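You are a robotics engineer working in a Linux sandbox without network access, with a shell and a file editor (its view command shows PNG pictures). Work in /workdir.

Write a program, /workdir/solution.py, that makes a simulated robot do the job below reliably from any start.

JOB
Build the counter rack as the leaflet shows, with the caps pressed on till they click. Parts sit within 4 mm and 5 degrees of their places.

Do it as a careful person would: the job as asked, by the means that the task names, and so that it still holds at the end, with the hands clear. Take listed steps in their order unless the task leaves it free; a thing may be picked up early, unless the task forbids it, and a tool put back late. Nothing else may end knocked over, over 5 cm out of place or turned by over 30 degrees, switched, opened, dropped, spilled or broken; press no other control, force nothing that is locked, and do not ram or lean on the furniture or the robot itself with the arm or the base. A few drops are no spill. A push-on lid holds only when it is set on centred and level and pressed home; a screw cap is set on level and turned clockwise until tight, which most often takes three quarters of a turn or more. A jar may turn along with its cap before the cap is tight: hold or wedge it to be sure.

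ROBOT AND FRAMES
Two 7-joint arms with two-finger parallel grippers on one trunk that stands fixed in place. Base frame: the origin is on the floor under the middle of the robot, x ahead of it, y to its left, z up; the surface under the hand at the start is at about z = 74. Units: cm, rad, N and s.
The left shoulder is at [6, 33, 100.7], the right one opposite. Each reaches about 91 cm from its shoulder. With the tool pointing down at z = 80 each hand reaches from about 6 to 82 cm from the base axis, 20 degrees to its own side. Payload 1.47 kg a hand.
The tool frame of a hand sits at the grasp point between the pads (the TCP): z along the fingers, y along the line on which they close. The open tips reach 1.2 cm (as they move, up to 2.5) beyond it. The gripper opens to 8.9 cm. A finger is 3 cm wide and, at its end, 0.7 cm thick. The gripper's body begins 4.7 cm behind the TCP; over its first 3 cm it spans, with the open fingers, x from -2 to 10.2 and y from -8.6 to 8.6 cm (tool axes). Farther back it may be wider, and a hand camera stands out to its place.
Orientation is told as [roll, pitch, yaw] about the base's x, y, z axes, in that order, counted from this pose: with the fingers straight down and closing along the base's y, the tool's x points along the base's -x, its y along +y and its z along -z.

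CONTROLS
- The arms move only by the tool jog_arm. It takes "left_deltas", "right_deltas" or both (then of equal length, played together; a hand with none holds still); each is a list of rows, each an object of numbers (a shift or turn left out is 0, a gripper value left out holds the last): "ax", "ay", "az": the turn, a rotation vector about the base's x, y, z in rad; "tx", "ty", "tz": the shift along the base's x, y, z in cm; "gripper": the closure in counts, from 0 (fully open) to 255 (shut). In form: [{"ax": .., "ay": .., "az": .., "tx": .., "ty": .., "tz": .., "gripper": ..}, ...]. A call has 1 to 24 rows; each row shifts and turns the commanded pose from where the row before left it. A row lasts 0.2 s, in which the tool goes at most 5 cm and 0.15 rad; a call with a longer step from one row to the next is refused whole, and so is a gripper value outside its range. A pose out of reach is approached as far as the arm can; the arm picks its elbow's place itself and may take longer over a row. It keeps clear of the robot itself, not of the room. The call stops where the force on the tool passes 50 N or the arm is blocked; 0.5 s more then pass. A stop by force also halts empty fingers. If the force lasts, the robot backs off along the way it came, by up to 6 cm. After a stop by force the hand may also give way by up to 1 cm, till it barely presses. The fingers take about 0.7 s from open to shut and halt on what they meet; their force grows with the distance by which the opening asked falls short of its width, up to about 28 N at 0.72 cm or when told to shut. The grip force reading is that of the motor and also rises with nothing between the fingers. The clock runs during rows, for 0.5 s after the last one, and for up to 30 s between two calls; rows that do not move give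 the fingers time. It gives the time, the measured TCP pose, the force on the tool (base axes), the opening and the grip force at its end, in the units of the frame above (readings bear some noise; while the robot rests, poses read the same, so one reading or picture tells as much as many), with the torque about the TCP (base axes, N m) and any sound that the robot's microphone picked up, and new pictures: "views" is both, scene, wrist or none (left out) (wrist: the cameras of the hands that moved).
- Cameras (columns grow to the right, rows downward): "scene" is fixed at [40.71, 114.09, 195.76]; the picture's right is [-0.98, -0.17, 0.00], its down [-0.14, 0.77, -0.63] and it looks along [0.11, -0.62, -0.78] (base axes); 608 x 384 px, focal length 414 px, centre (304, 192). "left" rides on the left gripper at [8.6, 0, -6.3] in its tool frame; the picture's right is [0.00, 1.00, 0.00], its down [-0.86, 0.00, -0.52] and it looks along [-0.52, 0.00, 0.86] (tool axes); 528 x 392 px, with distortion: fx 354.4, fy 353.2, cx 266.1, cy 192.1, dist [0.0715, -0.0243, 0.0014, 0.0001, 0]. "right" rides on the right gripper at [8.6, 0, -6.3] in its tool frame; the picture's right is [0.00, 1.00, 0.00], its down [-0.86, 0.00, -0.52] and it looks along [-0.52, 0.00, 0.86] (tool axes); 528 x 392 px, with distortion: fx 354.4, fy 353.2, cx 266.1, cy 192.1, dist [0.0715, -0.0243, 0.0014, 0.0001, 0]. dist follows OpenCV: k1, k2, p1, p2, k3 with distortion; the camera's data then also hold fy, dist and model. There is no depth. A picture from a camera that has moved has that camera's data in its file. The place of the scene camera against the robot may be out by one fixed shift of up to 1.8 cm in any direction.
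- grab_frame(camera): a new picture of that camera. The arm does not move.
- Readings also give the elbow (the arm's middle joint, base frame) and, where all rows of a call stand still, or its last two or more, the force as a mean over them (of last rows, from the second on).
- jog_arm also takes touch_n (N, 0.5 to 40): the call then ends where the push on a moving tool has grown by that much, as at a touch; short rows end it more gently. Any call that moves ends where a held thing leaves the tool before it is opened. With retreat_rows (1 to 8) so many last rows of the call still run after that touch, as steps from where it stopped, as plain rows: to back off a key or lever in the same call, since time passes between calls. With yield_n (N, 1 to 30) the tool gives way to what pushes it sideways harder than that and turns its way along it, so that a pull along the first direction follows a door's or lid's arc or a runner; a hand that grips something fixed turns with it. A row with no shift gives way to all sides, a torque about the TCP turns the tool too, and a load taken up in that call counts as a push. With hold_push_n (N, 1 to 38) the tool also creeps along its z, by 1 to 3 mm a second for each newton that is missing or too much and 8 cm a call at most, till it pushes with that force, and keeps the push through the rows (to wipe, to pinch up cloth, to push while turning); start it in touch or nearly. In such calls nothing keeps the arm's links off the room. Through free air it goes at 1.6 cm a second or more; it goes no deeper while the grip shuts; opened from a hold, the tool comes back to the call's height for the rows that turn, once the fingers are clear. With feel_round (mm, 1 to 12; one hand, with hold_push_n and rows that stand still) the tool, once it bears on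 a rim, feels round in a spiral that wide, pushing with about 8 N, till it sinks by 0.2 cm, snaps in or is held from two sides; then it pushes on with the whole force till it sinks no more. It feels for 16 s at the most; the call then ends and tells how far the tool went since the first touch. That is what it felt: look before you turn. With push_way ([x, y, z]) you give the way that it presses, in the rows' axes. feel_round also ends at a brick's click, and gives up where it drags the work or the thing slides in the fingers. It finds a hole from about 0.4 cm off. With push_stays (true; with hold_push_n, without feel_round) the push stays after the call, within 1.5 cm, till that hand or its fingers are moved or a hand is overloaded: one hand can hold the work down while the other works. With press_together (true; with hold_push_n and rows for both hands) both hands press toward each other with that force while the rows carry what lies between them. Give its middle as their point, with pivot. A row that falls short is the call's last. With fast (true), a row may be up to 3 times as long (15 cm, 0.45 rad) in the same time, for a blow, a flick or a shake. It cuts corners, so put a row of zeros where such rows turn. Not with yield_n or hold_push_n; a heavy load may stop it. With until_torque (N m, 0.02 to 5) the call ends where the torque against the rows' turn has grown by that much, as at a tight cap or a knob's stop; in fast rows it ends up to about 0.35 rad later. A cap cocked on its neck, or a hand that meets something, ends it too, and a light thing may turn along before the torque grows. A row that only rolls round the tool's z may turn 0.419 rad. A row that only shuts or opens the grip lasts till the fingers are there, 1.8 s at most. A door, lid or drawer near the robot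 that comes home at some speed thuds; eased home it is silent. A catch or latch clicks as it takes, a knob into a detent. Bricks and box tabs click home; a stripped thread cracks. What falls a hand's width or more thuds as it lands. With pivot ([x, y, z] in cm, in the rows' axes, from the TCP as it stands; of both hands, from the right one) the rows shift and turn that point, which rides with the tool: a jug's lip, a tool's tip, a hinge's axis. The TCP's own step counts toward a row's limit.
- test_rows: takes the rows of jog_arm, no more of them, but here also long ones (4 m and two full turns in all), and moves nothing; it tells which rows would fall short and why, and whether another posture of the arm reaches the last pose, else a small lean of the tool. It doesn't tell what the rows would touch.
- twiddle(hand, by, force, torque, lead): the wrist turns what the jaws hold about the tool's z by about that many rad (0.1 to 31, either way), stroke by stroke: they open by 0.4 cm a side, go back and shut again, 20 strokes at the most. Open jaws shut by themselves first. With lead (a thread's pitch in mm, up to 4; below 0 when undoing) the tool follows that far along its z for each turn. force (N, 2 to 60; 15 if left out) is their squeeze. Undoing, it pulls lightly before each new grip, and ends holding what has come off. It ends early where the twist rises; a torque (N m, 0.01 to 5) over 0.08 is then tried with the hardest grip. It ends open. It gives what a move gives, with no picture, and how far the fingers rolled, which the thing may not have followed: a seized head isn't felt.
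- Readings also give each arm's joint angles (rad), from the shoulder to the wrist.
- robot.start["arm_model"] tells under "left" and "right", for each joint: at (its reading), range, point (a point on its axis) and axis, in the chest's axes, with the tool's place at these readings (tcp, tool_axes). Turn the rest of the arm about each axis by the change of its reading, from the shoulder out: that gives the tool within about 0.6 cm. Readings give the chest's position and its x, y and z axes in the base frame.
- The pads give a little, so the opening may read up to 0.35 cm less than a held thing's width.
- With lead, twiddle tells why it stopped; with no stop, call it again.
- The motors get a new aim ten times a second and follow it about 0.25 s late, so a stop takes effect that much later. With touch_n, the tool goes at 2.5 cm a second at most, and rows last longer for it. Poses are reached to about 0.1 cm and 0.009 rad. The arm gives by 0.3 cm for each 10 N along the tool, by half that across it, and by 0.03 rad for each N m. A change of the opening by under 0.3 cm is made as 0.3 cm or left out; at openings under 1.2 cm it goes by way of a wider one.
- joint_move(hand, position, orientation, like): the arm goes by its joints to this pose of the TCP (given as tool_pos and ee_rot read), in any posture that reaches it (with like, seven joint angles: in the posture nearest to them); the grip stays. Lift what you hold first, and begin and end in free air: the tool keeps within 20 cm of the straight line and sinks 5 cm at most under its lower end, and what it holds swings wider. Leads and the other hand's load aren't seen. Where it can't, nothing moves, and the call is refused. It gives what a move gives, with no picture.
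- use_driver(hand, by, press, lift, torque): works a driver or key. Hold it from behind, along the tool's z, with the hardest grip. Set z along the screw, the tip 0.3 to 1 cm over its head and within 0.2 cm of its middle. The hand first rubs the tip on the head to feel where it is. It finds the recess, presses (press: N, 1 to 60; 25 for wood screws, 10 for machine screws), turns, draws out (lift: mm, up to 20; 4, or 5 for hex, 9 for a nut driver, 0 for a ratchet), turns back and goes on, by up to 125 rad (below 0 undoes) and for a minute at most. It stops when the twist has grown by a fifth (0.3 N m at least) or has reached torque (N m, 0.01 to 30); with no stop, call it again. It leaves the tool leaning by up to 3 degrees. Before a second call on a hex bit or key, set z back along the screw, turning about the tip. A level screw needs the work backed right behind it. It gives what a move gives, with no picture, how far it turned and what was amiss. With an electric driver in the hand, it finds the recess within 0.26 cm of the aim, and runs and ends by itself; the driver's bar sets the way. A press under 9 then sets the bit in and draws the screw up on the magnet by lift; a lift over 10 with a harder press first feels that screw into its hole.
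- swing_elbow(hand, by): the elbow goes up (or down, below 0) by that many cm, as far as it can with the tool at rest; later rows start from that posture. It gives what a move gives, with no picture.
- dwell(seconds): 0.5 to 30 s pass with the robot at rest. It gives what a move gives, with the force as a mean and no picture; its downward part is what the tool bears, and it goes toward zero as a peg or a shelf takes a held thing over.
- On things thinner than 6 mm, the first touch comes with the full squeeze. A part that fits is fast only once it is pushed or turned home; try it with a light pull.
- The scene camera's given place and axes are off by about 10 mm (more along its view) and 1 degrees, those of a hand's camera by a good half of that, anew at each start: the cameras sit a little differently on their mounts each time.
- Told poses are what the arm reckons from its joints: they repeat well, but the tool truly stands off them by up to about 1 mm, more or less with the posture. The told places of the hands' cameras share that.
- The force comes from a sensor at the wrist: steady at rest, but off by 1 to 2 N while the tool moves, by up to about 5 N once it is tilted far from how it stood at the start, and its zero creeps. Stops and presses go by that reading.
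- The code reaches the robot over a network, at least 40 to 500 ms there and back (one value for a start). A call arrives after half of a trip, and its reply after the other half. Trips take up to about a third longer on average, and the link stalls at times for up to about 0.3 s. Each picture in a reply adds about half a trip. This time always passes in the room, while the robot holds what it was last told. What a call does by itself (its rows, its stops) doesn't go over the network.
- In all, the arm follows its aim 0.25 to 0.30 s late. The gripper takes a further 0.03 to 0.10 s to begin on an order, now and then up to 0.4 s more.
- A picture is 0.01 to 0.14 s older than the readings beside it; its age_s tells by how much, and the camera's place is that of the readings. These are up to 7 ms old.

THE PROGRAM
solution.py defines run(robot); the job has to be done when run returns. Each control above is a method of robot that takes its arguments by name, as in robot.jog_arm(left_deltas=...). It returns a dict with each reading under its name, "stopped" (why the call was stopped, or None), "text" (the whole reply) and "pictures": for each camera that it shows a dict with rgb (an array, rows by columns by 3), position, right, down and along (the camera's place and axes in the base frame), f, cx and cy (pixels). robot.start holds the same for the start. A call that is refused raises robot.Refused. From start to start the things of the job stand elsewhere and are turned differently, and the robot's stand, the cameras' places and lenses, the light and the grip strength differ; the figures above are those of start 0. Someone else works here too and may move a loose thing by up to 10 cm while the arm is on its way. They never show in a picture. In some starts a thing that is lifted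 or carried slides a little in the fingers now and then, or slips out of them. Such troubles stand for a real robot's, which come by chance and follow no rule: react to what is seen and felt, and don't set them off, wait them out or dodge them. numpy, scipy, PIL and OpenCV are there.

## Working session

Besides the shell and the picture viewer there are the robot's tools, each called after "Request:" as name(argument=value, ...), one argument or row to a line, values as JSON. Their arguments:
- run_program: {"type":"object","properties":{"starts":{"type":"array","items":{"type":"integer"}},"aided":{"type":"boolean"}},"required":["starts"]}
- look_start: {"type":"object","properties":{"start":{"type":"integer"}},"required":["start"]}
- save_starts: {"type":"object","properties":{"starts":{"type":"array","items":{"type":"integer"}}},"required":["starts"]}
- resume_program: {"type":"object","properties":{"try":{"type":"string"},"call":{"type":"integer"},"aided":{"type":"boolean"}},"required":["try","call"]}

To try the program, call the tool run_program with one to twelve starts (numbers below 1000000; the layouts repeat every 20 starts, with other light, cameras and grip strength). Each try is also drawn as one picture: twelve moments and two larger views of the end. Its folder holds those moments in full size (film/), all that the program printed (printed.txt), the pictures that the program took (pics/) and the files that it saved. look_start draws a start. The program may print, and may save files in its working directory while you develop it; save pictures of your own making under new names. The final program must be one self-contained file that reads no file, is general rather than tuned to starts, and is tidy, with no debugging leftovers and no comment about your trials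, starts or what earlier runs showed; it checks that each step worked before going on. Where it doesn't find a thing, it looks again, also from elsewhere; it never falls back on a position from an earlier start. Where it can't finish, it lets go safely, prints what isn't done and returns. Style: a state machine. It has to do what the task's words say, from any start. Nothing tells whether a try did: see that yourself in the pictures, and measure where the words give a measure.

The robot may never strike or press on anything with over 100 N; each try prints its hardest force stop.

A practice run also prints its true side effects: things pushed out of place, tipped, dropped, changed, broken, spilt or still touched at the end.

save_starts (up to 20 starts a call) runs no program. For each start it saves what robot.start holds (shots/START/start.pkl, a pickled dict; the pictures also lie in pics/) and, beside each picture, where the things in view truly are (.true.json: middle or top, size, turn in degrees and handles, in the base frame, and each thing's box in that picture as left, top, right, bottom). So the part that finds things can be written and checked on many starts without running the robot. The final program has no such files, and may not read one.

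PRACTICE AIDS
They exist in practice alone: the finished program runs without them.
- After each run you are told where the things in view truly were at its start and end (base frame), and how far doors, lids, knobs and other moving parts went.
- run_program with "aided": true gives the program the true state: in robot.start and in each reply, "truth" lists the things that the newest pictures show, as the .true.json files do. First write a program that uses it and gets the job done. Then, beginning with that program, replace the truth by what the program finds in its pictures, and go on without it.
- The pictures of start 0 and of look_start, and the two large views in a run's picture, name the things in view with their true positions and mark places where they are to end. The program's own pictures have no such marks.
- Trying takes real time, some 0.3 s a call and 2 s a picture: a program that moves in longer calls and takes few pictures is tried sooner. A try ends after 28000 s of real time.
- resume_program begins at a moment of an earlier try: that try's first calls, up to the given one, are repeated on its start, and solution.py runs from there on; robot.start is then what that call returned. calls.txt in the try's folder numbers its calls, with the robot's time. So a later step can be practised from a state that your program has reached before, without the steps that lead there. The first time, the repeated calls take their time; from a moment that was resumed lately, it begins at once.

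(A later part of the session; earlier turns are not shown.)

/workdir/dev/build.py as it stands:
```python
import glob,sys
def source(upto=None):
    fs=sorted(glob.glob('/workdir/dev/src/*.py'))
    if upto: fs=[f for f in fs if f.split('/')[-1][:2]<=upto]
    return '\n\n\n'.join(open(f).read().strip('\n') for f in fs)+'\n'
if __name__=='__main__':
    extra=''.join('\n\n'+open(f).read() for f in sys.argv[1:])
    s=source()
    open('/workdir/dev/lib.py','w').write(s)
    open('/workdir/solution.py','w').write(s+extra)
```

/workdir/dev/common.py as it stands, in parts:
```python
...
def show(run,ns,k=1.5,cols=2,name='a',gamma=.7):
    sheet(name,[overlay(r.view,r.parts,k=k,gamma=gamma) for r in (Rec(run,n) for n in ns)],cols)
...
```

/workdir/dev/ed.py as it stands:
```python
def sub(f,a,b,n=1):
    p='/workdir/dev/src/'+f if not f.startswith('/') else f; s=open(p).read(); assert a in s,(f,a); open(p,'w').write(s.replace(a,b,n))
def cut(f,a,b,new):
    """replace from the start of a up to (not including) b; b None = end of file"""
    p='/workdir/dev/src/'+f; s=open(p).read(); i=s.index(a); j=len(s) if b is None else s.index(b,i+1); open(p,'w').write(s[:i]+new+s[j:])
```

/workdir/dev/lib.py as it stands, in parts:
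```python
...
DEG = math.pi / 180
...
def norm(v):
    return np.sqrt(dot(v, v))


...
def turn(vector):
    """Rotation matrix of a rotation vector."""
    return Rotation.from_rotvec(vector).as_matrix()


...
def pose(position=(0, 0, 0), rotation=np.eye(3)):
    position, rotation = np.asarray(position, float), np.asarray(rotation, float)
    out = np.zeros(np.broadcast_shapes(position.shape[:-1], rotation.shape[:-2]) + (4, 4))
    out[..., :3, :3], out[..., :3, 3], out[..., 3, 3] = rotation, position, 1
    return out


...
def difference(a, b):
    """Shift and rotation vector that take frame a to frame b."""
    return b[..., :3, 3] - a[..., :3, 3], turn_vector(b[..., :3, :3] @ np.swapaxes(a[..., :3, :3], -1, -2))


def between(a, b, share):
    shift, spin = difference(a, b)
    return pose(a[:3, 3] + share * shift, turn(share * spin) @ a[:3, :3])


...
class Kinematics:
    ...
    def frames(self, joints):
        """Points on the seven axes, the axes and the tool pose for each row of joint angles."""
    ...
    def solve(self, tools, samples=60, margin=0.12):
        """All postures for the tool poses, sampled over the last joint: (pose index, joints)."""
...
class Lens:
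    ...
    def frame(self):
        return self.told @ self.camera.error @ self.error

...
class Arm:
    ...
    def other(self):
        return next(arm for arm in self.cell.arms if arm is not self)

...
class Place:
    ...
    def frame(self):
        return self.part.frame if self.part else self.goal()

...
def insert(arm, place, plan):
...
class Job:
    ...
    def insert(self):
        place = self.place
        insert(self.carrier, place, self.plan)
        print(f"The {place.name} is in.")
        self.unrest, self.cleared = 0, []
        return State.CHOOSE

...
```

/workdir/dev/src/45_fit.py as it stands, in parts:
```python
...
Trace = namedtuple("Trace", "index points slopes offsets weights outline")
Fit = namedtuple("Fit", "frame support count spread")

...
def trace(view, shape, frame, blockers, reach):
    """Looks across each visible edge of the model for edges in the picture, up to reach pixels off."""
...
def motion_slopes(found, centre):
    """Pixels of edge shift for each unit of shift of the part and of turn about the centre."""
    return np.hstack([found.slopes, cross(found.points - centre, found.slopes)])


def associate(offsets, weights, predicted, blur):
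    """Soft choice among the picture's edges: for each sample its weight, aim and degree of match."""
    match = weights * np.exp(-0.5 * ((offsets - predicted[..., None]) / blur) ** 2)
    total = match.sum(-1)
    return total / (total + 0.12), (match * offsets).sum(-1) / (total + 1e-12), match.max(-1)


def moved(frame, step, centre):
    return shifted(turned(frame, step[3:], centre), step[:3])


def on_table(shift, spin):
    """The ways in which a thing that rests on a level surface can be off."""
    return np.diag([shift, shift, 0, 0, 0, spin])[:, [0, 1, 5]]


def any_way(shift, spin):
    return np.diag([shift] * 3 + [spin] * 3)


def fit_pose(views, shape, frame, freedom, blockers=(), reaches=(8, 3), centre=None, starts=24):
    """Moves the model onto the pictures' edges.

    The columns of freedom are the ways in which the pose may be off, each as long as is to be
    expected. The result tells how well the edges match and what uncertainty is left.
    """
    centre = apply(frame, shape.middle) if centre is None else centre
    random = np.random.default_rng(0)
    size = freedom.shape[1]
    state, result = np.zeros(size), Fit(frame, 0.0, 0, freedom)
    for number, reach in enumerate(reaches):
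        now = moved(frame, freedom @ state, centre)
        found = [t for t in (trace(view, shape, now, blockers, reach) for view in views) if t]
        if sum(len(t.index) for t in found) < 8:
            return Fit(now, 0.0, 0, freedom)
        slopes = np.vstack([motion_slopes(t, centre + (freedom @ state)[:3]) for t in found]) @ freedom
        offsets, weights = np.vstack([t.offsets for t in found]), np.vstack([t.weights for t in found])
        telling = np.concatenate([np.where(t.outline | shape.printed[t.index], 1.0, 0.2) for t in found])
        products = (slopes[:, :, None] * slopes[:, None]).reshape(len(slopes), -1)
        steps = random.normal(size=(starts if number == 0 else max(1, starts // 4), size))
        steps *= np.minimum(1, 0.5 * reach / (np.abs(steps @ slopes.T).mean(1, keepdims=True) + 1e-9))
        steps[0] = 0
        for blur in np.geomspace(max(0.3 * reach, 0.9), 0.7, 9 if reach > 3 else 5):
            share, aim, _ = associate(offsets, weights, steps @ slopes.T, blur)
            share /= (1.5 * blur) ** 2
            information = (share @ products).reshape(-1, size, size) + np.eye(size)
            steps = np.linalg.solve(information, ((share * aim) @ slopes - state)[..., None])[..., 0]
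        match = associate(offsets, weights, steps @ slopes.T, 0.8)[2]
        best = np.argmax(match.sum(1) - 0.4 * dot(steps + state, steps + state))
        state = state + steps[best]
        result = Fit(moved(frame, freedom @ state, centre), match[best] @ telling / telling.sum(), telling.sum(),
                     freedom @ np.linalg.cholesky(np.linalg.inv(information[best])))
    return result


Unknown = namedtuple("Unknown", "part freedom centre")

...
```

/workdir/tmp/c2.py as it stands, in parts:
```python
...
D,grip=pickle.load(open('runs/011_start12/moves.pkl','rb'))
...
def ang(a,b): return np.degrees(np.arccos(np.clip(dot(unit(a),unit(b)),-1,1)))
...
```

```bash
cd /workdir && cat >> tmp/c2.py <<'EOF'
print()
F={}
for a,b,ok,_ in D:
    Q=np.linspace(a,b,21); pts,ax,T=K.frames(Q); up=T[:,2,:3]; P=T[:,:3,3]
    sl=np.array([between(T[0],T[-1],s) for s in np.linspace(0,1,21)])
    f={}
    f['ok']=ok
    f['excess']=(ang(up,up[0])+ang(up,up[-1])-ang(up[0],up[-1])).max()
    f['updev']=ang(up,sl[:,2,:3]).max()
    f['upmin']=ang(up[:,None],sl[None,:,2,:3]).min(1).max()
    f['rotmin']=max(norm(difference(sl,np.broadcast_to(t,sl.shape))[1]).min() for t in T)/DEG
    f['zdev']=ang(T[:,:3,2],sl[:,:3,2]).max()
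    for k,n in enumerate('xyz'):
        t=ang(T[:,:3,k],Z); f['over'+n]=max(t.max()-max(t[0],t[-1]),min(t[0],t[-1])-t.min())
    for n,z in (('bot',0),('top',21.5)):
        E=(T@grip@np.array([0,0,z,1.]))[:,:3]; f['sink'+n]=min(E[0,2],E[-1,2])-E[:,2].min(); f['ast'+n]=norm(E-np.linspace(E[0],E[-1],21)).max(); f['low'+n]=-E[:,2].min()
    f['spin']=norm(difference(T[0],T[-1])[1])/DEG
    f['sum']=np.abs(a-b).sum()
    for k in range(7): f['d%d'%k]=abs(a-b)[k]
    f['d46']=abs((a-b)[4]+(a-b)[6])
    for k,v in f.items(): F.setdefault(k,[]).append(v)
ok=np.array(F.pop('ok'))
for k,v in F.items():
    v=np.array(v); print(k,v[ok==0],np.sort(v[ok==1])[::-1][:8])
for a,b,o,_ in D:
    if not o: print(a,b)
EOF
python3 tmp/c2.py | tail -36
```

```text
 [ 1.    7.75  0.    3.76  2.06  0.    0.    0.    0.87  0.52 10.59]
 [ 1.   10.79  0.    5.3   0.22  0.    0.    0.    0.18  0.51  9.45]]
[[ 1.   23.09  0.   12.22  2.32  0.    0.    0.    0.49  0.75 10.73]
 [ 1.   27.16  0.   15.21  4.16  0.    0.    0.    0.83  1.   14.35]]

excess [ 3.79  7.41 15.03 44.22  7.77 26.5  50.22] [40.98 13.5  11.33 10.35  5.13  3.79  2.48  2.37]
updev [ 4.93 11.58  6.23 86.69  6.48 15.32 28.53] [19.67  8.91  7.84  7.68  6.65  5.62  5.08  5.  ]
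upmin [ 4.93  4.06  6.23 58.83  6.16 15.32 25.55] [19.33  8.34  7.1   6.65  5.34  5.24  5.    4.74]
rotmin [ 5.22 11.65  6.23 93.79  6.56 15.33 28.78] [19.68  9.42  9.19  8.88  6.68  6.59  5.89  5.37]
zdev [ 5.21 11.58  6.2  15.57  6.56 15.3  28.69] [19.37  9.22  9.11  8.88  6.68  5.82  5.37  5.29]
overx [ 0.    7.01 30.89 35.37  2.39 21.51 23.4 ] [20.83 13.94 13.61 12.62 10.86  7.78  7.47  6.91]
overy [ 8.51  2.5   0.62  8.26  1.42  1.42 18.31] [15.91 13.1   8.18  6.83  4.53  4.08  4.05  3.25]
overz [ 0.    1.09  0.04  1.63 10.47 24.68 24.34] [32.41 12.19  4.12  4.12  3.67  1.93  1.67  1.63]
sinkbot [0.   0.05 2.72 0.   0.   0.02 1.37] [1.64 1.25 1.1  0.81 0.53 0.44 0.42 0.39]
astbot [ 2.54  5.17  5.92 15.08  1.93  4.18  7.08] [7.76 5.79 5.51 4.79 4.76 4.48 4.25 4.24]
lowbot [ -96.12 -109.75 -104.61  -84.3   -82.98  -82.76  -82.76] [-83.08 -83.14 -83.82 -83.93 -83.99 -84.04 -84.1  -84.11]
sinktop [0.   0.31 0.   0.54 0.26 3.42 5.63] [1.38 0.95 0.93 0.57 0.21 0.14 0.09 0.08]
asttop [1.3  4.22 4.85 3.14 2.7  5.46 8.22] [10.64  6.86  4.34  3.96  3.83  3.57  3.39  3.24]
lowtop [-117.43 -123.12 -120.78  -97.2   -98.36  -98.35  -98.36] [-92.51 -92.57 -94.17 -94.19 -94.21 -95.73 -95.76 -97.49]
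spin [ 74.12 132.36 143.87 172.68  83.95 123.86 161.25] [160.01 131.79 118.95 117.57 104.62  94.15  86.13  86.07]
sum [2.04 4.02 3.25 5.08 2.54 3.81 5.08] [4.2  3.66 3.53 3.16 3.03 2.93 2.75 2.72]
d0 [0.05 0.29 0.04 0.68 0.05 0.07 0.09] [0.72 0.55 0.55 0.38 0.37 0.33 0.33 0.3 ]
d1 [0.23 0.08 0.13 0.08 0.19 0.29 0.38] [0.48 0.46 0.43 0.42 0.4  0.37 0.37 0.36]
d2 [0.01 0.2  0.12 0.44 0.14 0.2  0.27] [0.55 0.52 0.48 0.48 0.39 0.39 0.35 0.34]
d3 [0.   0.09 0.05 0.09 0.34 0.5  0.67] [0.71 0.6  0.52 0.45 0.42 0.4  0.4  0.37]
d4 [0.44 0.52 0.33 1.93 0.56 0.85 1.13] [1.49 1.2  1.03 0.84 0.84 0.76 0.76 0.69]
d5 [0.21 0.35 0.27 0.41 0.02 0.02 0.03] [0.85 0.72 0.65 0.64 0.6  0.59 0.58 0.56]
d6 [1.1  2.5  2.3  1.46 1.25 1.88 2.51] [1.99 1.89 1.73 1.7  1.56 1.45 1.41 1.35]
d46 [1.54 3.02 2.64 3.39 1.82 2.73 3.64] [3.19 2.03 2.   1.93 1.65 1.47 1.46 1.4 ]
[ 0.28  0.62 -0.45  0.69 -0.01  1.57 -0.18] [ 0.23  0.85 -0.44  0.69 -0.45  1.78 -1.28]
[ 0.08  0.49 -0.6   0.85 -0.22  1.69 -0.39] [ 0.37  0.42 -0.8   0.94  0.3   2.04  2.11]
[ 0.04 -0.41  0.05  2.03 -2.45 -0.68  0.87] [ 0.09 -0.28 -0.07  1.98 -2.78 -0.41 -1.44]
[-0.61 -0.24  0.49  2.58 -1.44 -0.16  0.1 ] [ 0.07 -0.32  0.06  2.67  0.49  0.25  1.56]
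[-0.19  0.84 -0.07  0.92 -0.4   1.31 -1.32] [-0.24  0.65  0.07  1.26  0.16  1.29 -0.07]
[-0.19  0.84 -0.07  0.92 -0.4   1.31 -1.32] [-0.26  0.55  0.13  1.42  0.45  1.29  0.56]
[-0.19  0.84 -0.07  0.92 -0.4   1.31 -1.32] [-0.28  0.46  0.2   1.59  0.73  1.28  1.19]
```

```bash
cd /workdir
dev/sl 008_start9 508 532 230; echo; dev/sl 008_start2 386 404 230; echo; dev/sl 008_start2 432 447 230; echo; dev/sl 008_start2 676 689
```

```text
[508 730s] jog_arm left 8 [0.03 -0.02 14.91 0 0 0] -> [72.63 8.43 101.59] F [-1.2 -0.3 0.3] op 2.45
[508 730s] pick right beam [63.99 -19.67 75.1] cost 4.9 at [-0.65 0 2.41] z [0.26 0 -0.97] y [0 -1. 0] 1.4
[509 733s] joint_move right 0 -> [67.31 -10.11 115.6] F [3.2 -0.5 -1.1] op 1.53 
[510 736s] joint_move right 0 -> [61.25 -19.68 85.26] F [1.1 0.1 -0.7] op 1.53 
[511 737s] jog_arm right 1 [0 0 0 0 0 0] 183 -> [61.26 -19.67 85.23] F [1.4 -0.1 -0.7] op 2.52
[512 737s] loose beam d [-0.03 -0.04 0] [0 0 0.01] sup 0.75 n 40 err [-0.05 -0.21 0] tilt 0.0/0
[513 740s] jog_arm right 4 [0.81 -0.04 -3.08 0 0 0] -> [62.11 -19.73 82.16] F [1.4 -0.2 -0.8] op 2.52
[514 742s] jog_arm right 5 [1.2 0.02 -4.65 0 0 0] -> [63.26 -19.74 77.5] F [1.4 0 -0.8] op 2.52
[515 743s] jog_arm right 1 [0 0 0 0 0 0] 255 -> [63.26 -19.74 77.53] F [1. -0.2 -0.3] op 1.39
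[516 746s] jog_arm right 3 [0 0 4.5 0 0 0] -> [63.26 -19.7 82.05] F [1.2 0 -1.9] op 1.39
[517 746s] load d [1.64 -0.18 -0.09] [-0.23 -0.87 0.13] sup 0.85 n 16 err [1.55 -0.19 -0.05] tilt 0.9/0
[517 746s] insert right lower near beam cost 4.6 drop 1.2
[518 749s] joint_move right 0 -> [71.01 -15.55 111.51] F [2.1 -0.5 -2.1] op 1.39 
[519 750s] joint_move right 0 -> [54.07 -7.43 104.41] F [1.2 -0.4 -1.2] op 1.39 
[520 752s] joint_move right 0 -> [55.59 8.34 103.27] F [1.5 -0.1 -1.3] op 1.39 
[521 753s] jog_arm left 1 [0 0 0 0 0 0] 212 -> [72.64 8.42 101.64] F [-1.4 -0.1 0.2] op 1.53
[522 759s] joint_move left 0 -> [35.2 60.88 106.98] F [-2.8 1.7 -1.2] op 1.53 
[523 760s] joint_move left 0 -> [48.23 32.71 100.91] F [0.8 0.5 -2.9] op 1.53 
[524 762s] joint_move left 0 -> [36.49 3.47 94.36] F [1.9 0.2 -2.2] op 1.53 
[525 763s] jog_arm right 1 [0.05 0.04 0.03 0 0 0] -> [55.58 8.24 103.3] F [1.5 0 -1.7] op 1.39
[526 770s] jog_arm right 16 [0.01 0 -15.89 0 0 0] -> [55.6 8.29 87.39] F [1.3 0.2 -1.4] op 1.39
[528 770s] load d [-0.19 -0.02 0.03] [0.03 0.25 -0.14] sup 0.94 n 12 err [-0.16 1.42 -0.12] tilt 0.2/1
[528 770s] work: load d [-0.17 -0.18 0.02] [0.12 0.44 -0.2] goal d [-0.06 0.04 -0.02] [0 0 0.07] to goal d [4.1 -0.37 -3.62] [-0.11 -0.43 -6.26] err [-0.14 1.26 -0.12] tilt 0.4/1 err [-0.03 0 0.12] tilt 0.4/0
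[529 772s] jog_arm right 1 [0.08 0.17 -0.02 0 -0.01 0] -> [55.72 8.38 87.36] F [1.8 0.2 -2.1] op 1.39
[530 774s] jog_arm right 3 [2.56 0.07 0.01 0 0 0.01] -> [57.45 8.56 87.24] F [-1.5 0.2 -1.8] op 1.43 STOP stopped in row 3 (right hand): touch
[530 774s] !! INSERT the right hand touched something (np.float64(0.9427055964749552), np.float64(12.0))
[531 776s] jog_arm right 1 [-1.73 -0.18 0.12 0.01 -0.01 0.01] -> [55.86 8.31 87.52] F [1.3 -0.2 -1.9] op 1.39
[532 783s] jog_arm right 8 [-0.28 -0.07 15.78 -0.01 0.01 -0.02] -> [55.56 8.24 103.27] F [1.5 0.1 -1.5] op 1.39

[386 675s] jog_arm right 1 [-0.57 0.28 -0.18 0.02 0.02 0.06] -> [58.94 3.57 87.47] F [1.9 -5. -1.3] op 1.4
[387 676s] jog_arm right 2 [-0.85 0 -0.02 0 -0.02 0.08] -> [57.9 3.98 87.49] F [0 -0.2 -1.4] op 1.4
[388 677s] jog_arm right 1 [0.05 0.43 0.04 0.01 0 -0.01] -> [57.91 4.37 87.51] F [0.3 -0.1 -1.6] op 1.4
[389 679s] jog_arm right 2 [-2.5 -0.08 -0.2 0 0 0] -> [55.43 4.28 87.3] F [0.2 0 -1.3] op 1.4
[390 686s] jog_arm right 8 [0.25 1.18 15.02 -0.17 -0.02 -0.04] -> [55.65 5.51 102.3] F [0.1 -0.1 -1.5] op 1.4
[391 687s] jog_arm right 1 [-0.02 -0.09 0.15 0 0.01 0.01] -> [55.7 5.38 102.47] F [0.3 0.1 -1.2] op 1.4
[391 687s] insert right lower near beam cost 1.6 drop 0.0
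[392 689s] joint_move right 0 -> [55.19 6.22 103.28] F [0.4 0 -1.4] op 1.4 
[393 690s] jog_arm left 1 [0 0 0 0 0 0] 212 -> [37.81 0.25 90.05] F [0.1 -0.6 0] op 1.48
[394 692s] joint_move left 0 -> [35.71 -0.38 90.06] F [0 -0.6 0] op 1.48 
[395 693s] jog_arm right 1 [0.02 -0.05 -0.01 0 0 0] -> [55.19 6.25 103.24] F [0.3 -0.1 -1.4] op 1.4
[396 700s] jog_arm right 16 [0.01 -0.06 -15.72 0 -0.01 0] -> [55.17 6.14 87.56] F [0.2 0 -1.3] op 1.4
[398 700s] load d [0.06 0.01 0.05] [0.07 -0.08 -0.27] sup 0.94 n 12 err [0.25 -2.35 0.02] tilt 0.3/0
[398 700s] work: load d [0.07 0.11 0.08] [-0.19 -0.17 -0.14] goal d [0.03 -0.03 0.01] [0 0 0.05] to goal d [3.98 -0.6 -3.71] [0.36 0.32 -6.08] err [0.26 -2.25 0.05] tilt 0.5/0 err [-0.07 0.24 0.13] tilt 1.7/0
[399 703s] jog_arm right 1 [-0.01 -0.1 -0.11 0.01 0.01 0.01] -> [55.16 6.03 87.46] F [0.3 0.1 -1.4] op 1.4
[400 705s] jog_arm right 3 [2.6 0.01 -0.01 0 0 0] -> [57.82 6.02 87.44] F [0.2 0 -1.2] op 1.4
[401 706s] jog_arm right 1 [-0.06 -0.8 0.01 -0.01 0 0] -> [57.7 5.25 87.46] F [0.2 0 -1.3] op 1.4
[402 708s] jog_arm right 3 [1.51 0.07 -0.01 0 0 -0.11] -> [58.63 5.37 87.36] F [-0.7 -0.1 -1.3] op 1.44 STOP stopped in row 3 (right hand): touch
[402 708s] !! INSERT the right hand touched something (np.float64(0.9387164318375975), np.float64(12.0))
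[403 710s] jog_arm right 1 [-0.93 -0.12 0.1 0 0 0.07] -> [57.75 5.17 87.57] F [0.2 0 -1.4] op 1.4
[404 711s] jog_arm right 1 [0.07 0.85 -0.13 0.01 0.01 0.01] -> [57.83 6. 87.45] F [0.2 -0.2 -1.5] op 1.4

[432 773s] jog_arm left 1 [0 0 0 0 0 0] 212 -> [45.05 52.78 108.7] F [0.3 -0.9 0.4] op 1.48
[433 777s] joint_move left 0 -> [39.18 32.07 95.79] F [0.5 -1.2 0.2] op 1.48 
[434 779s] joint_move left 0 -> [38.77 -3.51 92.63] F [-0.1 -0.7 0.4] op 1.48 
[435 780s] jog_arm right 1 [0.02 0.02 0.03 0 0 0.01] -> [55.84 2.5 102.4] F [0.1 0 -1.3] op 1.4
[436 787s] jog_arm right 16 [-0.01 0 -15.78 0 0 0] -> [55.81 2.56 86.57] F [0.2 0 -1.3] op 1.4
[438 787s] load d [0.05 1.63 0.07] [0.62 -0.08 -0.07] sup 0.89 n 12 err [-0.03 0.66 0.07] tilt 0.9/1
[438 787s] work: load d [0.12 1.23 0.06] [0.51 -0.42 -0.06] goal d [0.03 0.05 -0.01] [0 0 0.33] to goal d [3.94 -1.76 -3.63] [-0.7 0.64 -6.38] err [0.03 0.26 0.06] tilt 1.0/1 err [-0.13 0.31 0.16] tilt 1.6/0
[439 790s] jog_arm right 2 [-0.04 -1.24 0.02 -0.01 0.01 0] -> [55.8 1.27 86.62] F [0.3 0.2 -1.2] op 1.4
[441 790s] load d [-0.24 1.59 0.01] [0.13 0.04 0.12] sup 0.86 n 12 err [-0.23 1.84 0.16] tilt 0.1/1
[441 790s] work: load d [-0.2 1.4 -0.03] [0.04 -0.4 0.12] goal d [0.04 0.02 0.03] [0 0 0.06] to goal d [4.21 -1.82 -3.56] [0.01 0.4 -6.34] err [-0.19 1.64 0.12] tilt 0.4/1 err [-0.11 0.32 0.21] tilt 1.6/0
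[442 793s] jog_arm right 2 [0.23 -1.34 0.04 0 0.01 0] -> [55.97 -0.03 86.62] F [0.2 0 -1.3] op 1.4
[444 793s] load d [0.04 0.01 0.09] [0.25 0.02 -0.13] sup 0.88 n 12 err [-0.15 1.65 0.12] tilt 0.3/1
[444 793s] work: load d [0.07 -0.08 0.06] [0.12 -0.43 -0.06] goal d [0 0 0] [0 0 -0.08] to goal d [4.04 -0.44 -3.63] [-0.17 0.42 -6.93] err [-0.12 1.56 0.09] tilt 0.5/1 err [-0.1 0.32 0.21] tilt 1.5/0
[445 796s] jog_arm right 1 [0 0.06 -0.02 0 0.01 -0.01] -> [56.04 0.04 86.62] F [0.3 0.1 -1.4] op 1.4
[446 798s] jog_arm right 3 [2.53 0 -0.02 0.01 0 0] -> [57.59 0 86.5] F [-1.5 -0.1 -1.] op 1.4 STOP stopped in row 3 (right hand): touch
[446 798s] !! INSERT the right hand touched something (np.float64(0.876633337298657), np.float64(12.0))
[447 799s] jog_arm right 1 [-1.55 0.04 0.12 0 -0.01 0.01] -> [56.05 0.03 86.64] F [0.1 -0.2 -1.4] op 1.4

[676 1214s] jog_arm left 2 [-2.71 -0.12 -0.16 0 -0.01 0] -> [68.11 6.49 96.88] F [0.6 -0.4 -1.3] op 1.4
[677 1217s] jog_arm left 3 [0.48 0.12 5.27 -0.01 0.01 -0.05] -> [68.6 6.6 102.17] F [0.1 -0.7 -0.8] op 1.4
[678 1218s] jog_arm left 1 [-0.02 0.01 -0.01 0 0 0] -> [68.52 6.59 102.19] F [0.4 -0.8 -0.8] op 1.4
[678 1218s] HAND_OVER
[678 1218s] handover from left at [9.23 0 -1.23] z [-0.71 0 0.71] y [0 1. 0]
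[679 1221s] joint_move left 0 -> [56.83 8.4 105.93] F [0 -1. -0.7] op 1.4 
[680 1223s] joint_move left 0 -> [52.46 10.81 104.56] F [0.2 -0.7 -1.4] op 1.4 
[681 1224s] jog_arm right 1 [0 0 0 0 0 0] 157 -> [52.08 -6. 98.19] F [0.1 0.5 -0.1] op 3.46
[682 1228s] joint_move right 0 -> [49.34 -7.75 96.32] F [0.3 0.6 -0.2] op 3.46 
[683 1230s] joint_move right 0 -> [49.71 -6.12 97.85] F [0.2 0.6 0] op 3.46 
[684 1233s] joint_move right 0 -> [49.77 -5.81 99.51] F [0.2 0.7 0.1] op 3.46 
[686 1233s] load d [0 0 0] [0 0 0] sup 0.03 n 6 err [-0.48 -3.74 0.53] tilt 25.3/24
[687 1237s] jog_arm right 4 [0.84 2.43 1.57 0.01 0 0.01] -> [50.55 -3.36 101.11] F [0.2 0.4 0] op 3.46
[688 1240s] jog_arm right 5 [1.22 3.93 2.45 0 0 0] -> [51.77 0.11 103.32] F [0.2 0.5 0] op 3.46 STOP stopped in row 5 (right hand): touch
[688 1240s] !! HAND_OVER the right hand touched something (np.float64(0.02826944280882188), np.float64(6.4))
[689 1242s] jog_arm right 3 [-1.22 -3.47 -2.21 0 0.01 -0.01] -> [50.48 -3.28 101.03] F [0.2 0.7 0.1] op 3.46
```

```bash
cd /workdir && python3 -c "
import sys; sys.path.insert(0,'dev')
from common import *
show('008_start9',[527,528],k=1.4)
import shutil; shutil.copy('tmp/a.png','tmp/b.png')
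show('008_start12',[687,724,739,808],k=1.2)
"; dev/sl 008_start12 495 512; dev/sl 008_start12 660 690 | cut -c1-170
```

```text
[495 720s] jog_arm right 1 [0 0 0 0 0 0] 157 -> [66.14 -4.23 103.36] F [0.8 -0.8 -0.6] op 3.43
[496 722s] joint_move right 0 -> [67.71 -6.2 106.3] F [0.9 -0.5 -0.6] op 3.43 
[497 723s] joint_move right 0 -> [58.31 -19.86 95.09] F [0.6 -0.5 -0.3] op 3.43 
[498 725s] joint_move right 0 -> [49.8 -23.05 102.49] F [0.6 -0.3 -0.8] op 3.43 
[500 725s] load d [-0.78 0.82 -1.14] [0.09 0.23 0.1] sup 0.89 n 12 err [2.46 -2.7 3.82] tilt 70.2/111
[501 728s] jog_arm right 5 [-0.6 3.89 -2.18 0.01 0.01 0.02] -> [49.22 -19.12 100.28] F [0.7 -0.6 -0.6] op 3.43
[502 731s] jog_arm right 5 [-0.35 4.6 -1.22 -0.01 0 -0.01] -> [48.9 -14.51 99.11] F [0.4 -0.6 -0.3] op 3.43
[503 733s] jog_arm right 1 [0 0 0 0 0 0] 255 -> [48.9 -14.5 99.11] F [0.7 -0.5 -0.4] op 0.82
[504 734s] jog_arm right 1 [0 0 0 0 0 0] 157 -> [48.9 -14.5 99.1] F [0.7 -0.7 -0.2] op 3.43
[504 734s] !! HAND_OVER the beam was not between the fingers (np.float64(0.8933078657826526), np.float64(12.0))
[505 737s] jog_arm right 3 [0.32 -4.62 1.18 0.01 -0.01 0.01] -> [49.21 -19.17 100.24] F [0.7 -0.6 -0.6] op 3.43
[506 739s] jog_arm right 3 [0.59 -3.88 2.25 -0.02 -0.01 -0.02] -> [49.85 -23.11 102.57] F [0.7 -0.4 -0.6] op 3.43
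[506 739s] SURVEY
[507 741s] jog_arm left 1 [0 0 0 0 0 0] 212 -> [41.25 -6.05 90.12] F [-1.5 2. -0.1] op 2.21
[508 744s] joint_move left 0 -> [34.03 3.23 117.04] F [-0.7 1.3 -1.1] op 2.21 
[510 746s] joint_move left 0 -> [44.39 2.32 113.38] F [-1. 0.6 -1.] op 2.21 
[511 748s] joint_move left 0 -> [58.47 8.28 117.37] F [-1.3 0.3 -1.3] op 2.21 
[660 992s] jog_arm left 4 [1.6 0.26 0 0 0 -0.12] -> [75.98 11.76 84.92] F [-0.9 2.5 -0.2] op 2.21
[661 994s] jog_arm left 1 [-0.02 0.29 -0.02 0 -0.01 0] -> [75.94 12.06 84.97] F [-1.1 2.1 0.2] op 2.21
[662 996s] jog_arm left 10 [0.02 -0.01 -2.87 0 0 0] -> [75.96 12.03 81.99] F [-0.4 2.1 -0.1] op 2.21
[664 996s] load d [0.3 0.8 -0.06] [0.19 0.04 0.19] sup 0.85 n 10 err [0.16 0.9 0] tilt 0.4/0
[664 996s] work: load d [-0.04 0.43 -0.06] [0.22 0.05 0.21] goal d [-0.05 0.01 -0.05] [0 0 -0.16] to goal d [-0.01 -0.4 -0.69] [-0.1 0.36 -0.33] err [-0.18 0.53 -0.01] ti
[665 999s] jog_arm left 3 [-0.02 0.03 2.98 0 0.01 0] -> [75.86 12.04 85.04] F [-1.2 2.1 -0.3] op 2.21
[667 999s] load d [0.26 1.58 0] [-0.03 0.01 -0.96] sup 0.86 n 12 err [0.09 2.12 0.02] tilt 0.5/1
[667 999s] work: load d [0.04 1.08 -0.03] [0.1 -0.26 -0.05] goal d [0.05 0.01 0.06] [0 0 0.45] to goal d [0.1 -1.48 -3.62] [-0.35 -0.18 0.12] err [-0.13 1.62 -0.01] tilt 
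[668 1002s] jog_arm left 2 [0.1 -1.49 -0.02 -0.01 0 0] -> [76.01 11.75 84.96] F [-0.7 3.5 0.2] op 2.21 STOP stopped in row 2 (left hand): touch
[669 1004s] jog_arm left 10 [-0.05 -1.2 -2.74 0 0 0] -> [76.06 11.77 84.08] F [-0.9 3.9 -0.6] op 2.21 STOP stopped in row 6 (left hand): touch
[671 1004s] load d [0.1 -1.55 0.02] [-0.19 0.27 0.69] sup 0.73 n 17 err [0.07 0.11 -0.04] tilt 0.2/1
[671 1004s] work: load d [-0.08 -1.54 0.04] [-0.15 -0.11 -0.75] goal d [-0.01 -0.15 -0.05] [0 0 0.1] to goal d [-0.03 0.17 -2.75] [0.04 0.19 0.63] err [-0.11 0.12 -0.02] 
[672 1006s] jog_arm left 1 [-0.05 -0.02 0.88 0 0 0] -> [76.02 11.75 85.] F [-0.8 3.1 -0.2] op 2.21
[674 1006s] load d [0.24 -0.02 -0.06] [-0.09 0.39 1.76] sup 0.69 n 18 err [0.09 0.08 -0.06] tilt 0.3/1
[674 1006s] work: load d [-0.05 -0.03 -0.05] [-0.03 0.13 -0.08] goal d [0 -0.01 -0.01] [0 0 -0.13] to goal d [0.05 0.21 -3.63] [0.22 0.15 0.58] err [-0.19 0.07 -0.05] til
[675 1008s] jog_arm left 1 [0.03 0.2 -0.02 0 0 0.01] -> [76.03 11.85 84.98] F [-1. 2. 0] op 2.21
[676 1011s] jog_arm left 10 [0.02 0.1 -2.8 0 0 0] -> [76.06 11.98 82.17] F [-0.5 2.1 -0.3] op 2.21
[678 1011s] load d [0.11 0.03 0.02] [0.21 0.09 0.34] sup 0.81 n 16 err [-0.12 0.04 -0.08] tilt 0.5/1
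[678 1011s] work: load d [0.04 0.03 0.03] [0.23 -0.11 -0.34] goal d [-0.02 0.09 0.02] [0 0 -0.25] to goal d [-0.07 0.03 -0.79] [-0.37 -0.15 0.03] err [-0.19 0.04 -0.07] t
[679 1013s] jog_arm left 1 [0 0 0 0 0 0] 160 -> [76.07 11.99 82.17] F [-0.4 2.2 0] op 3.37
[680 1015s] jog_arm left 5 [-3.47 -2.01 0.02 0 0 0] -> [72.59 9.98 82.17] F [-0.6 2. 0.8] op 3.33
[682 1015s] seated d [0.05 0.04 -0.07] [0.15 -0.89 0.21] misfit 0.14 err [-0.2 0.08 -0.02] tilt 0.9/0
[683 1025s] jog_arm left 10 [0.01 0 19.53 0 0 0] -> [72.55 9.99 101.64] F [-0.6 2. 0.8] op 3.33
[683 1025s] pick right beam [68.81 -15.17 77.02] cost 11.1 at [-2.65 0 2.41] z [0.26 0 -0.97] y [0 -1. 0] 1.4
[684 1028s] joint_move right 0 -> [63.09 -17.9 93.28] F [0.5 -0.3 -0.8] op 1.53 
[685 1029s] joint_move right 0 -> [64.05 -17.96 86.78] F [0.7 -0.7 -0.7] op 1.53 
[686 1031s] jog_arm right 1 [0 0 0 0 0 0] 172 -> [64.01 -17.96 86.79] F [0.7 -0.6 -0.9] op 2.92
[687 1031s] loose beam d [2.88 -0.16 0.1] [0.11 0.64 0.26] sup 0.40 n 32 err [2.69 -0.33 2.02] tilt 16.0/0
[687 1031s] !! PICK the beam has been shifted (np.float64(0.40353729544313965), np.float64(32.0))
[687 1031s] SURVEY
[688 1032s] jog_arm left 1 [0 0 0 0 0 0] 212 -> [72.54 9.99 101.65] F [-0.8 2.2 1.] op 1.53
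[689 1035s] joint_move left 0 -> [59.22 24.26 107.39] F [-0.1 0.5 0.1] op 1.53 
[690 1037s] joint_move left 0 -> [42.93 10.27 119.58] F [-0.5 0.3 0.4] op 1.53 
```

View /workdir/tmp/b.png

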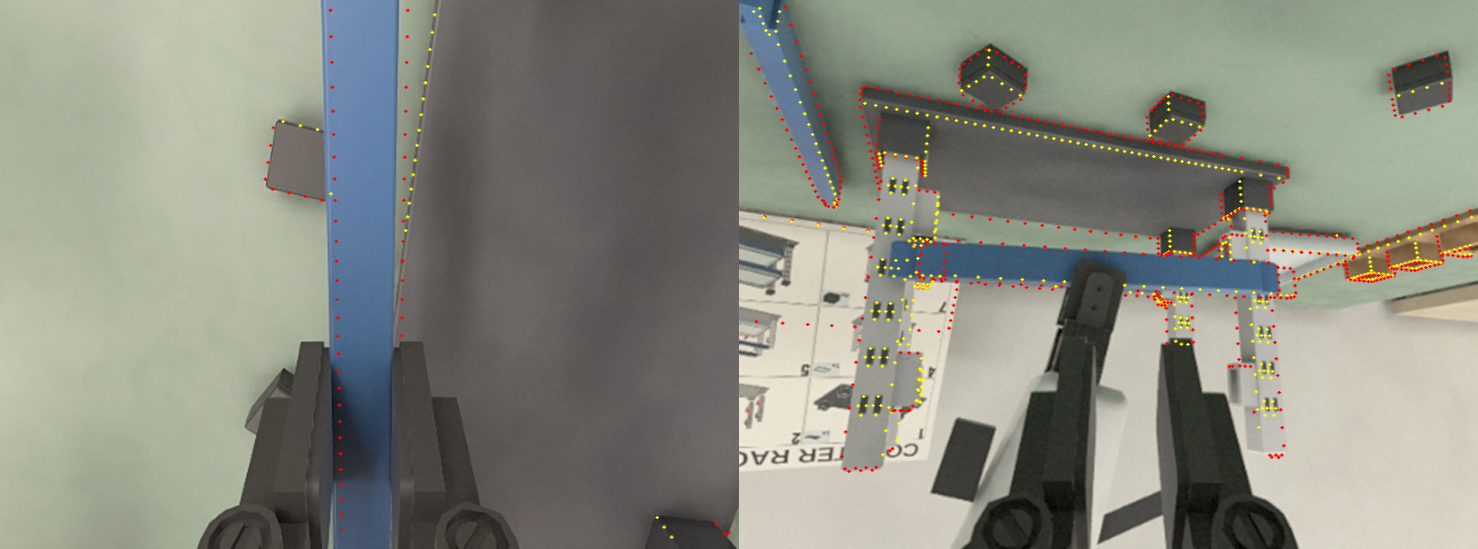

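View /workdir/tmp/a.png

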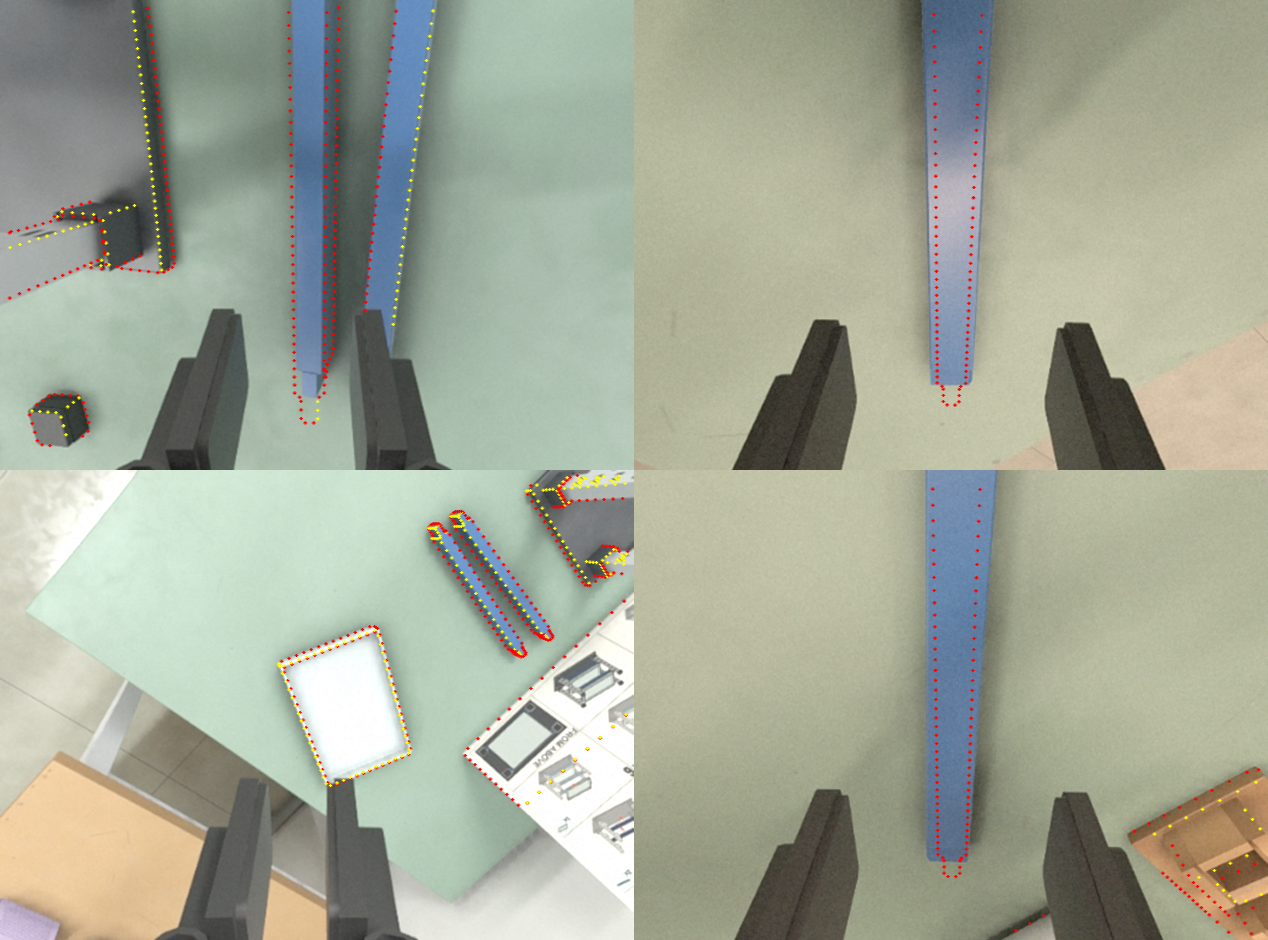

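```bash
cd /workdir && cp -r dev/src dev/src_v1 && python3 - <<'EOF'
import sys; sys.path.insert(0,'/workdir/dev')
from ed import *
cut('45_fit.py','Unknown = namedtuple',None,'''Unknown = namedtuple("Unknown", "parts freedom centre")


def adjust(views, unknowns, scenery, reaches, wobble=0.05, mounting=0.0):
    """Refines the poses of several parts together with the pictures' own small errors.

    Each unknown moves its parts as one. With mounting above zero, the cameras' mountings are refined too.
    """
    cameras = list(dict.fromkeys(view.camera for view in views))
    freedoms = ([any_way(mounting, 0.024 * mounting)] * len(cameras) + [any_way(wobble, 0.024 * wobble)] * len(views)
                + [unknown.freedom for unknown in unknowns])
    ends = np.cumsum([freedom.shape[1] for freedom in freedoms])
    columns = np.split(np.arange(ends[-1]), ends[:-1])
    first_view, first_unknown = len(cameras), len(cameras) + len(views)
    parts = list(dict.fromkeys(part for unknown in unknowns for part in unknown.parts))
    everything = list(dict.fromkeys([*parts, *scenery]))
    state = np.zeros(ends[-1])
    for reach in reaches:
        blocks = []
        for (number, view), part in itertools.product(enumerate(views, first_view), parts):
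            found = trace(view, part.shape, part.frame, [other.blocker for other in everything if other is not part], reach)
            if found:
                eye = -motion_slopes(found, view.frame[:3, 3]) @ np.kron(np.eye(2), view.frame[:3, :3])
                motions = {cameras.index(view.camera): eye, number: eye}
                motions.update((k, motion_slopes(found, unknown.centre))
                               for k, unknown in enumerate(unknowns, first_unknown) if part in unknown.parts)
                blocks.append((np.concatenate([columns[k] for k in motions]),
                               np.hstack([motion @ freedoms[k] for k, motion in motions.items()]), found))
        step = np.zeros_like(state)
        for blur in np.geomspace(max(0.4 * reach, 0.9), 0.7, 7):
            information, pull = np.eye(len(state)), -state
            for used, slopes, found in blocks:
                share, aim, _ = associate(found.offsets, found.weights, slopes @ step[used], blur)
                weighted = slopes.T * share / (1.5 * blur) ** 2
                information[np.ix_(used, used)] += weighted @ slopes
                pull[used] += weighted @ aim
            step = np.linalg.solve(information, pull)
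        state = state + step
        changes = [freedom @ step[used] for freedom, used in zip(freedoms, columns)]
        for owner, change in zip([*cameras, *views], changes):
            owner.error = owner.error @ pose(change[:3], turn(change[3:]))
        for unknown, change in zip(unknowns, changes[first_unknown:]):
            for part in unknown.parts:
                part.frame = moved(part.frame, change, unknown.centre)


def calibrate(views, parts, scenery, reaches):
    """Refines the cameras' mountings on parts that rest on the table."""
    adjust(views, [Unknown([part], on_table(1.0, 0.1), part.centre) for part in parts], scenery, reaches, mounting=0.5)
''')
sub('45_fit.py','Fit = namedtuple("Fit", "frame support count spread")','Fit = namedtuple("Fit", "frame support count")')
sub('45_fit.py','Fit(frame, 0.0, 0, freedom)','Fit(frame, 0.0, 0)')
sub('45_fit.py','Fit(now, 0.0, 0, freedom)','Fit(now, 0.0, 0)')
sub('45_fit.py',''', telling.sum(),
                     freedom @ np.linalg.cholesky(np.linalg.inv(information[best])))''',', telling.sum())')
sub('45_fit.py','The result tells how well the edges match and what uncertainty is left.','The result tells how well the edges match and how many of them are in sight.')
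EOF
cat tmp/t9.py
```

```text
import sys,time; sys.path.insert(0,'/workdir/dev')
from common import *; from lib import *
import lib
np.set_printoptions(precision=2,suppress=True,linewidth=200)
NAME={'rack upright':UPRIGHT,'rack beam':BEAM,'rack deck':DECK,'upright cap':CAP,'rack plinth':PLINTH,'upright holder':HOLDER}
for s in map(int,sys.argv[1:]):
    V=survey_views(s); t=time.time()
    c=Chart(V); g=max(usual_guesses(c,PLINTH),key=lambda g:g[0])[1][0]
    P=[Part(PLINTH,fit_pose(V,PLINTH,g,on_table(1,.05),reaches=(14,8)).frame)]
    calibrate(V,P,P,(16,10,6,3,2)); c=Chart(V)
    for sh,n in [(DECK,2),(BEAM,4),(HOLDER,1),(LEAFLET,1),(UPRIGHT,4),(CAP,4)]:
        f=find(V,sh,n,P,chart=c); P+=f
        if len(f)<n: print('MISSING',sh.name)
        if sh is BEAM: calibrate(V,[p for p in P if p.level],P,(4,2))
    calibrate(V,[p for p in P if p.level and p.shape not in (LEAFLET,HOLDER)],P,(3,2))
    err={}
    for T in truth(s):
        sh=NAME.get(T['name'])
        if sh is None: continue
        p=min([p for p in P if p.shape is sh],key=lambda p:norm(p.centre-T['centre']))
        e=apply(p.frame,sh.bounds.mean(1))-T['centre']
        per=360/len(sh.symmetry); ey=(yaw_of(p.frame[:3,0])/DEG-T['yaw']-90*(sh is HOLDER)+per/2)%per-per/2 if T['tilt']<3 else 0
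        err.setdefault(sh.name[:3],[]).append((norm(e),abs(ey)))
    print(s,'%.0fs'%(time.time()-t),' '.join(f"{k} {np.max(v,0)[0]:.2f}/{np.max(v,0)[1]:.0f}" for k,v in err.items()), [np.r_[v.camera.error[:3,3],turn_vector(v.camera.error[:3,:3])/DEG] for v in (V[0],V[-1])])
    pickle.dump([(p.shape.name,p.frame) for p in P],open(f'/workdir/tmp/found{s}.pkl','wb'))
```

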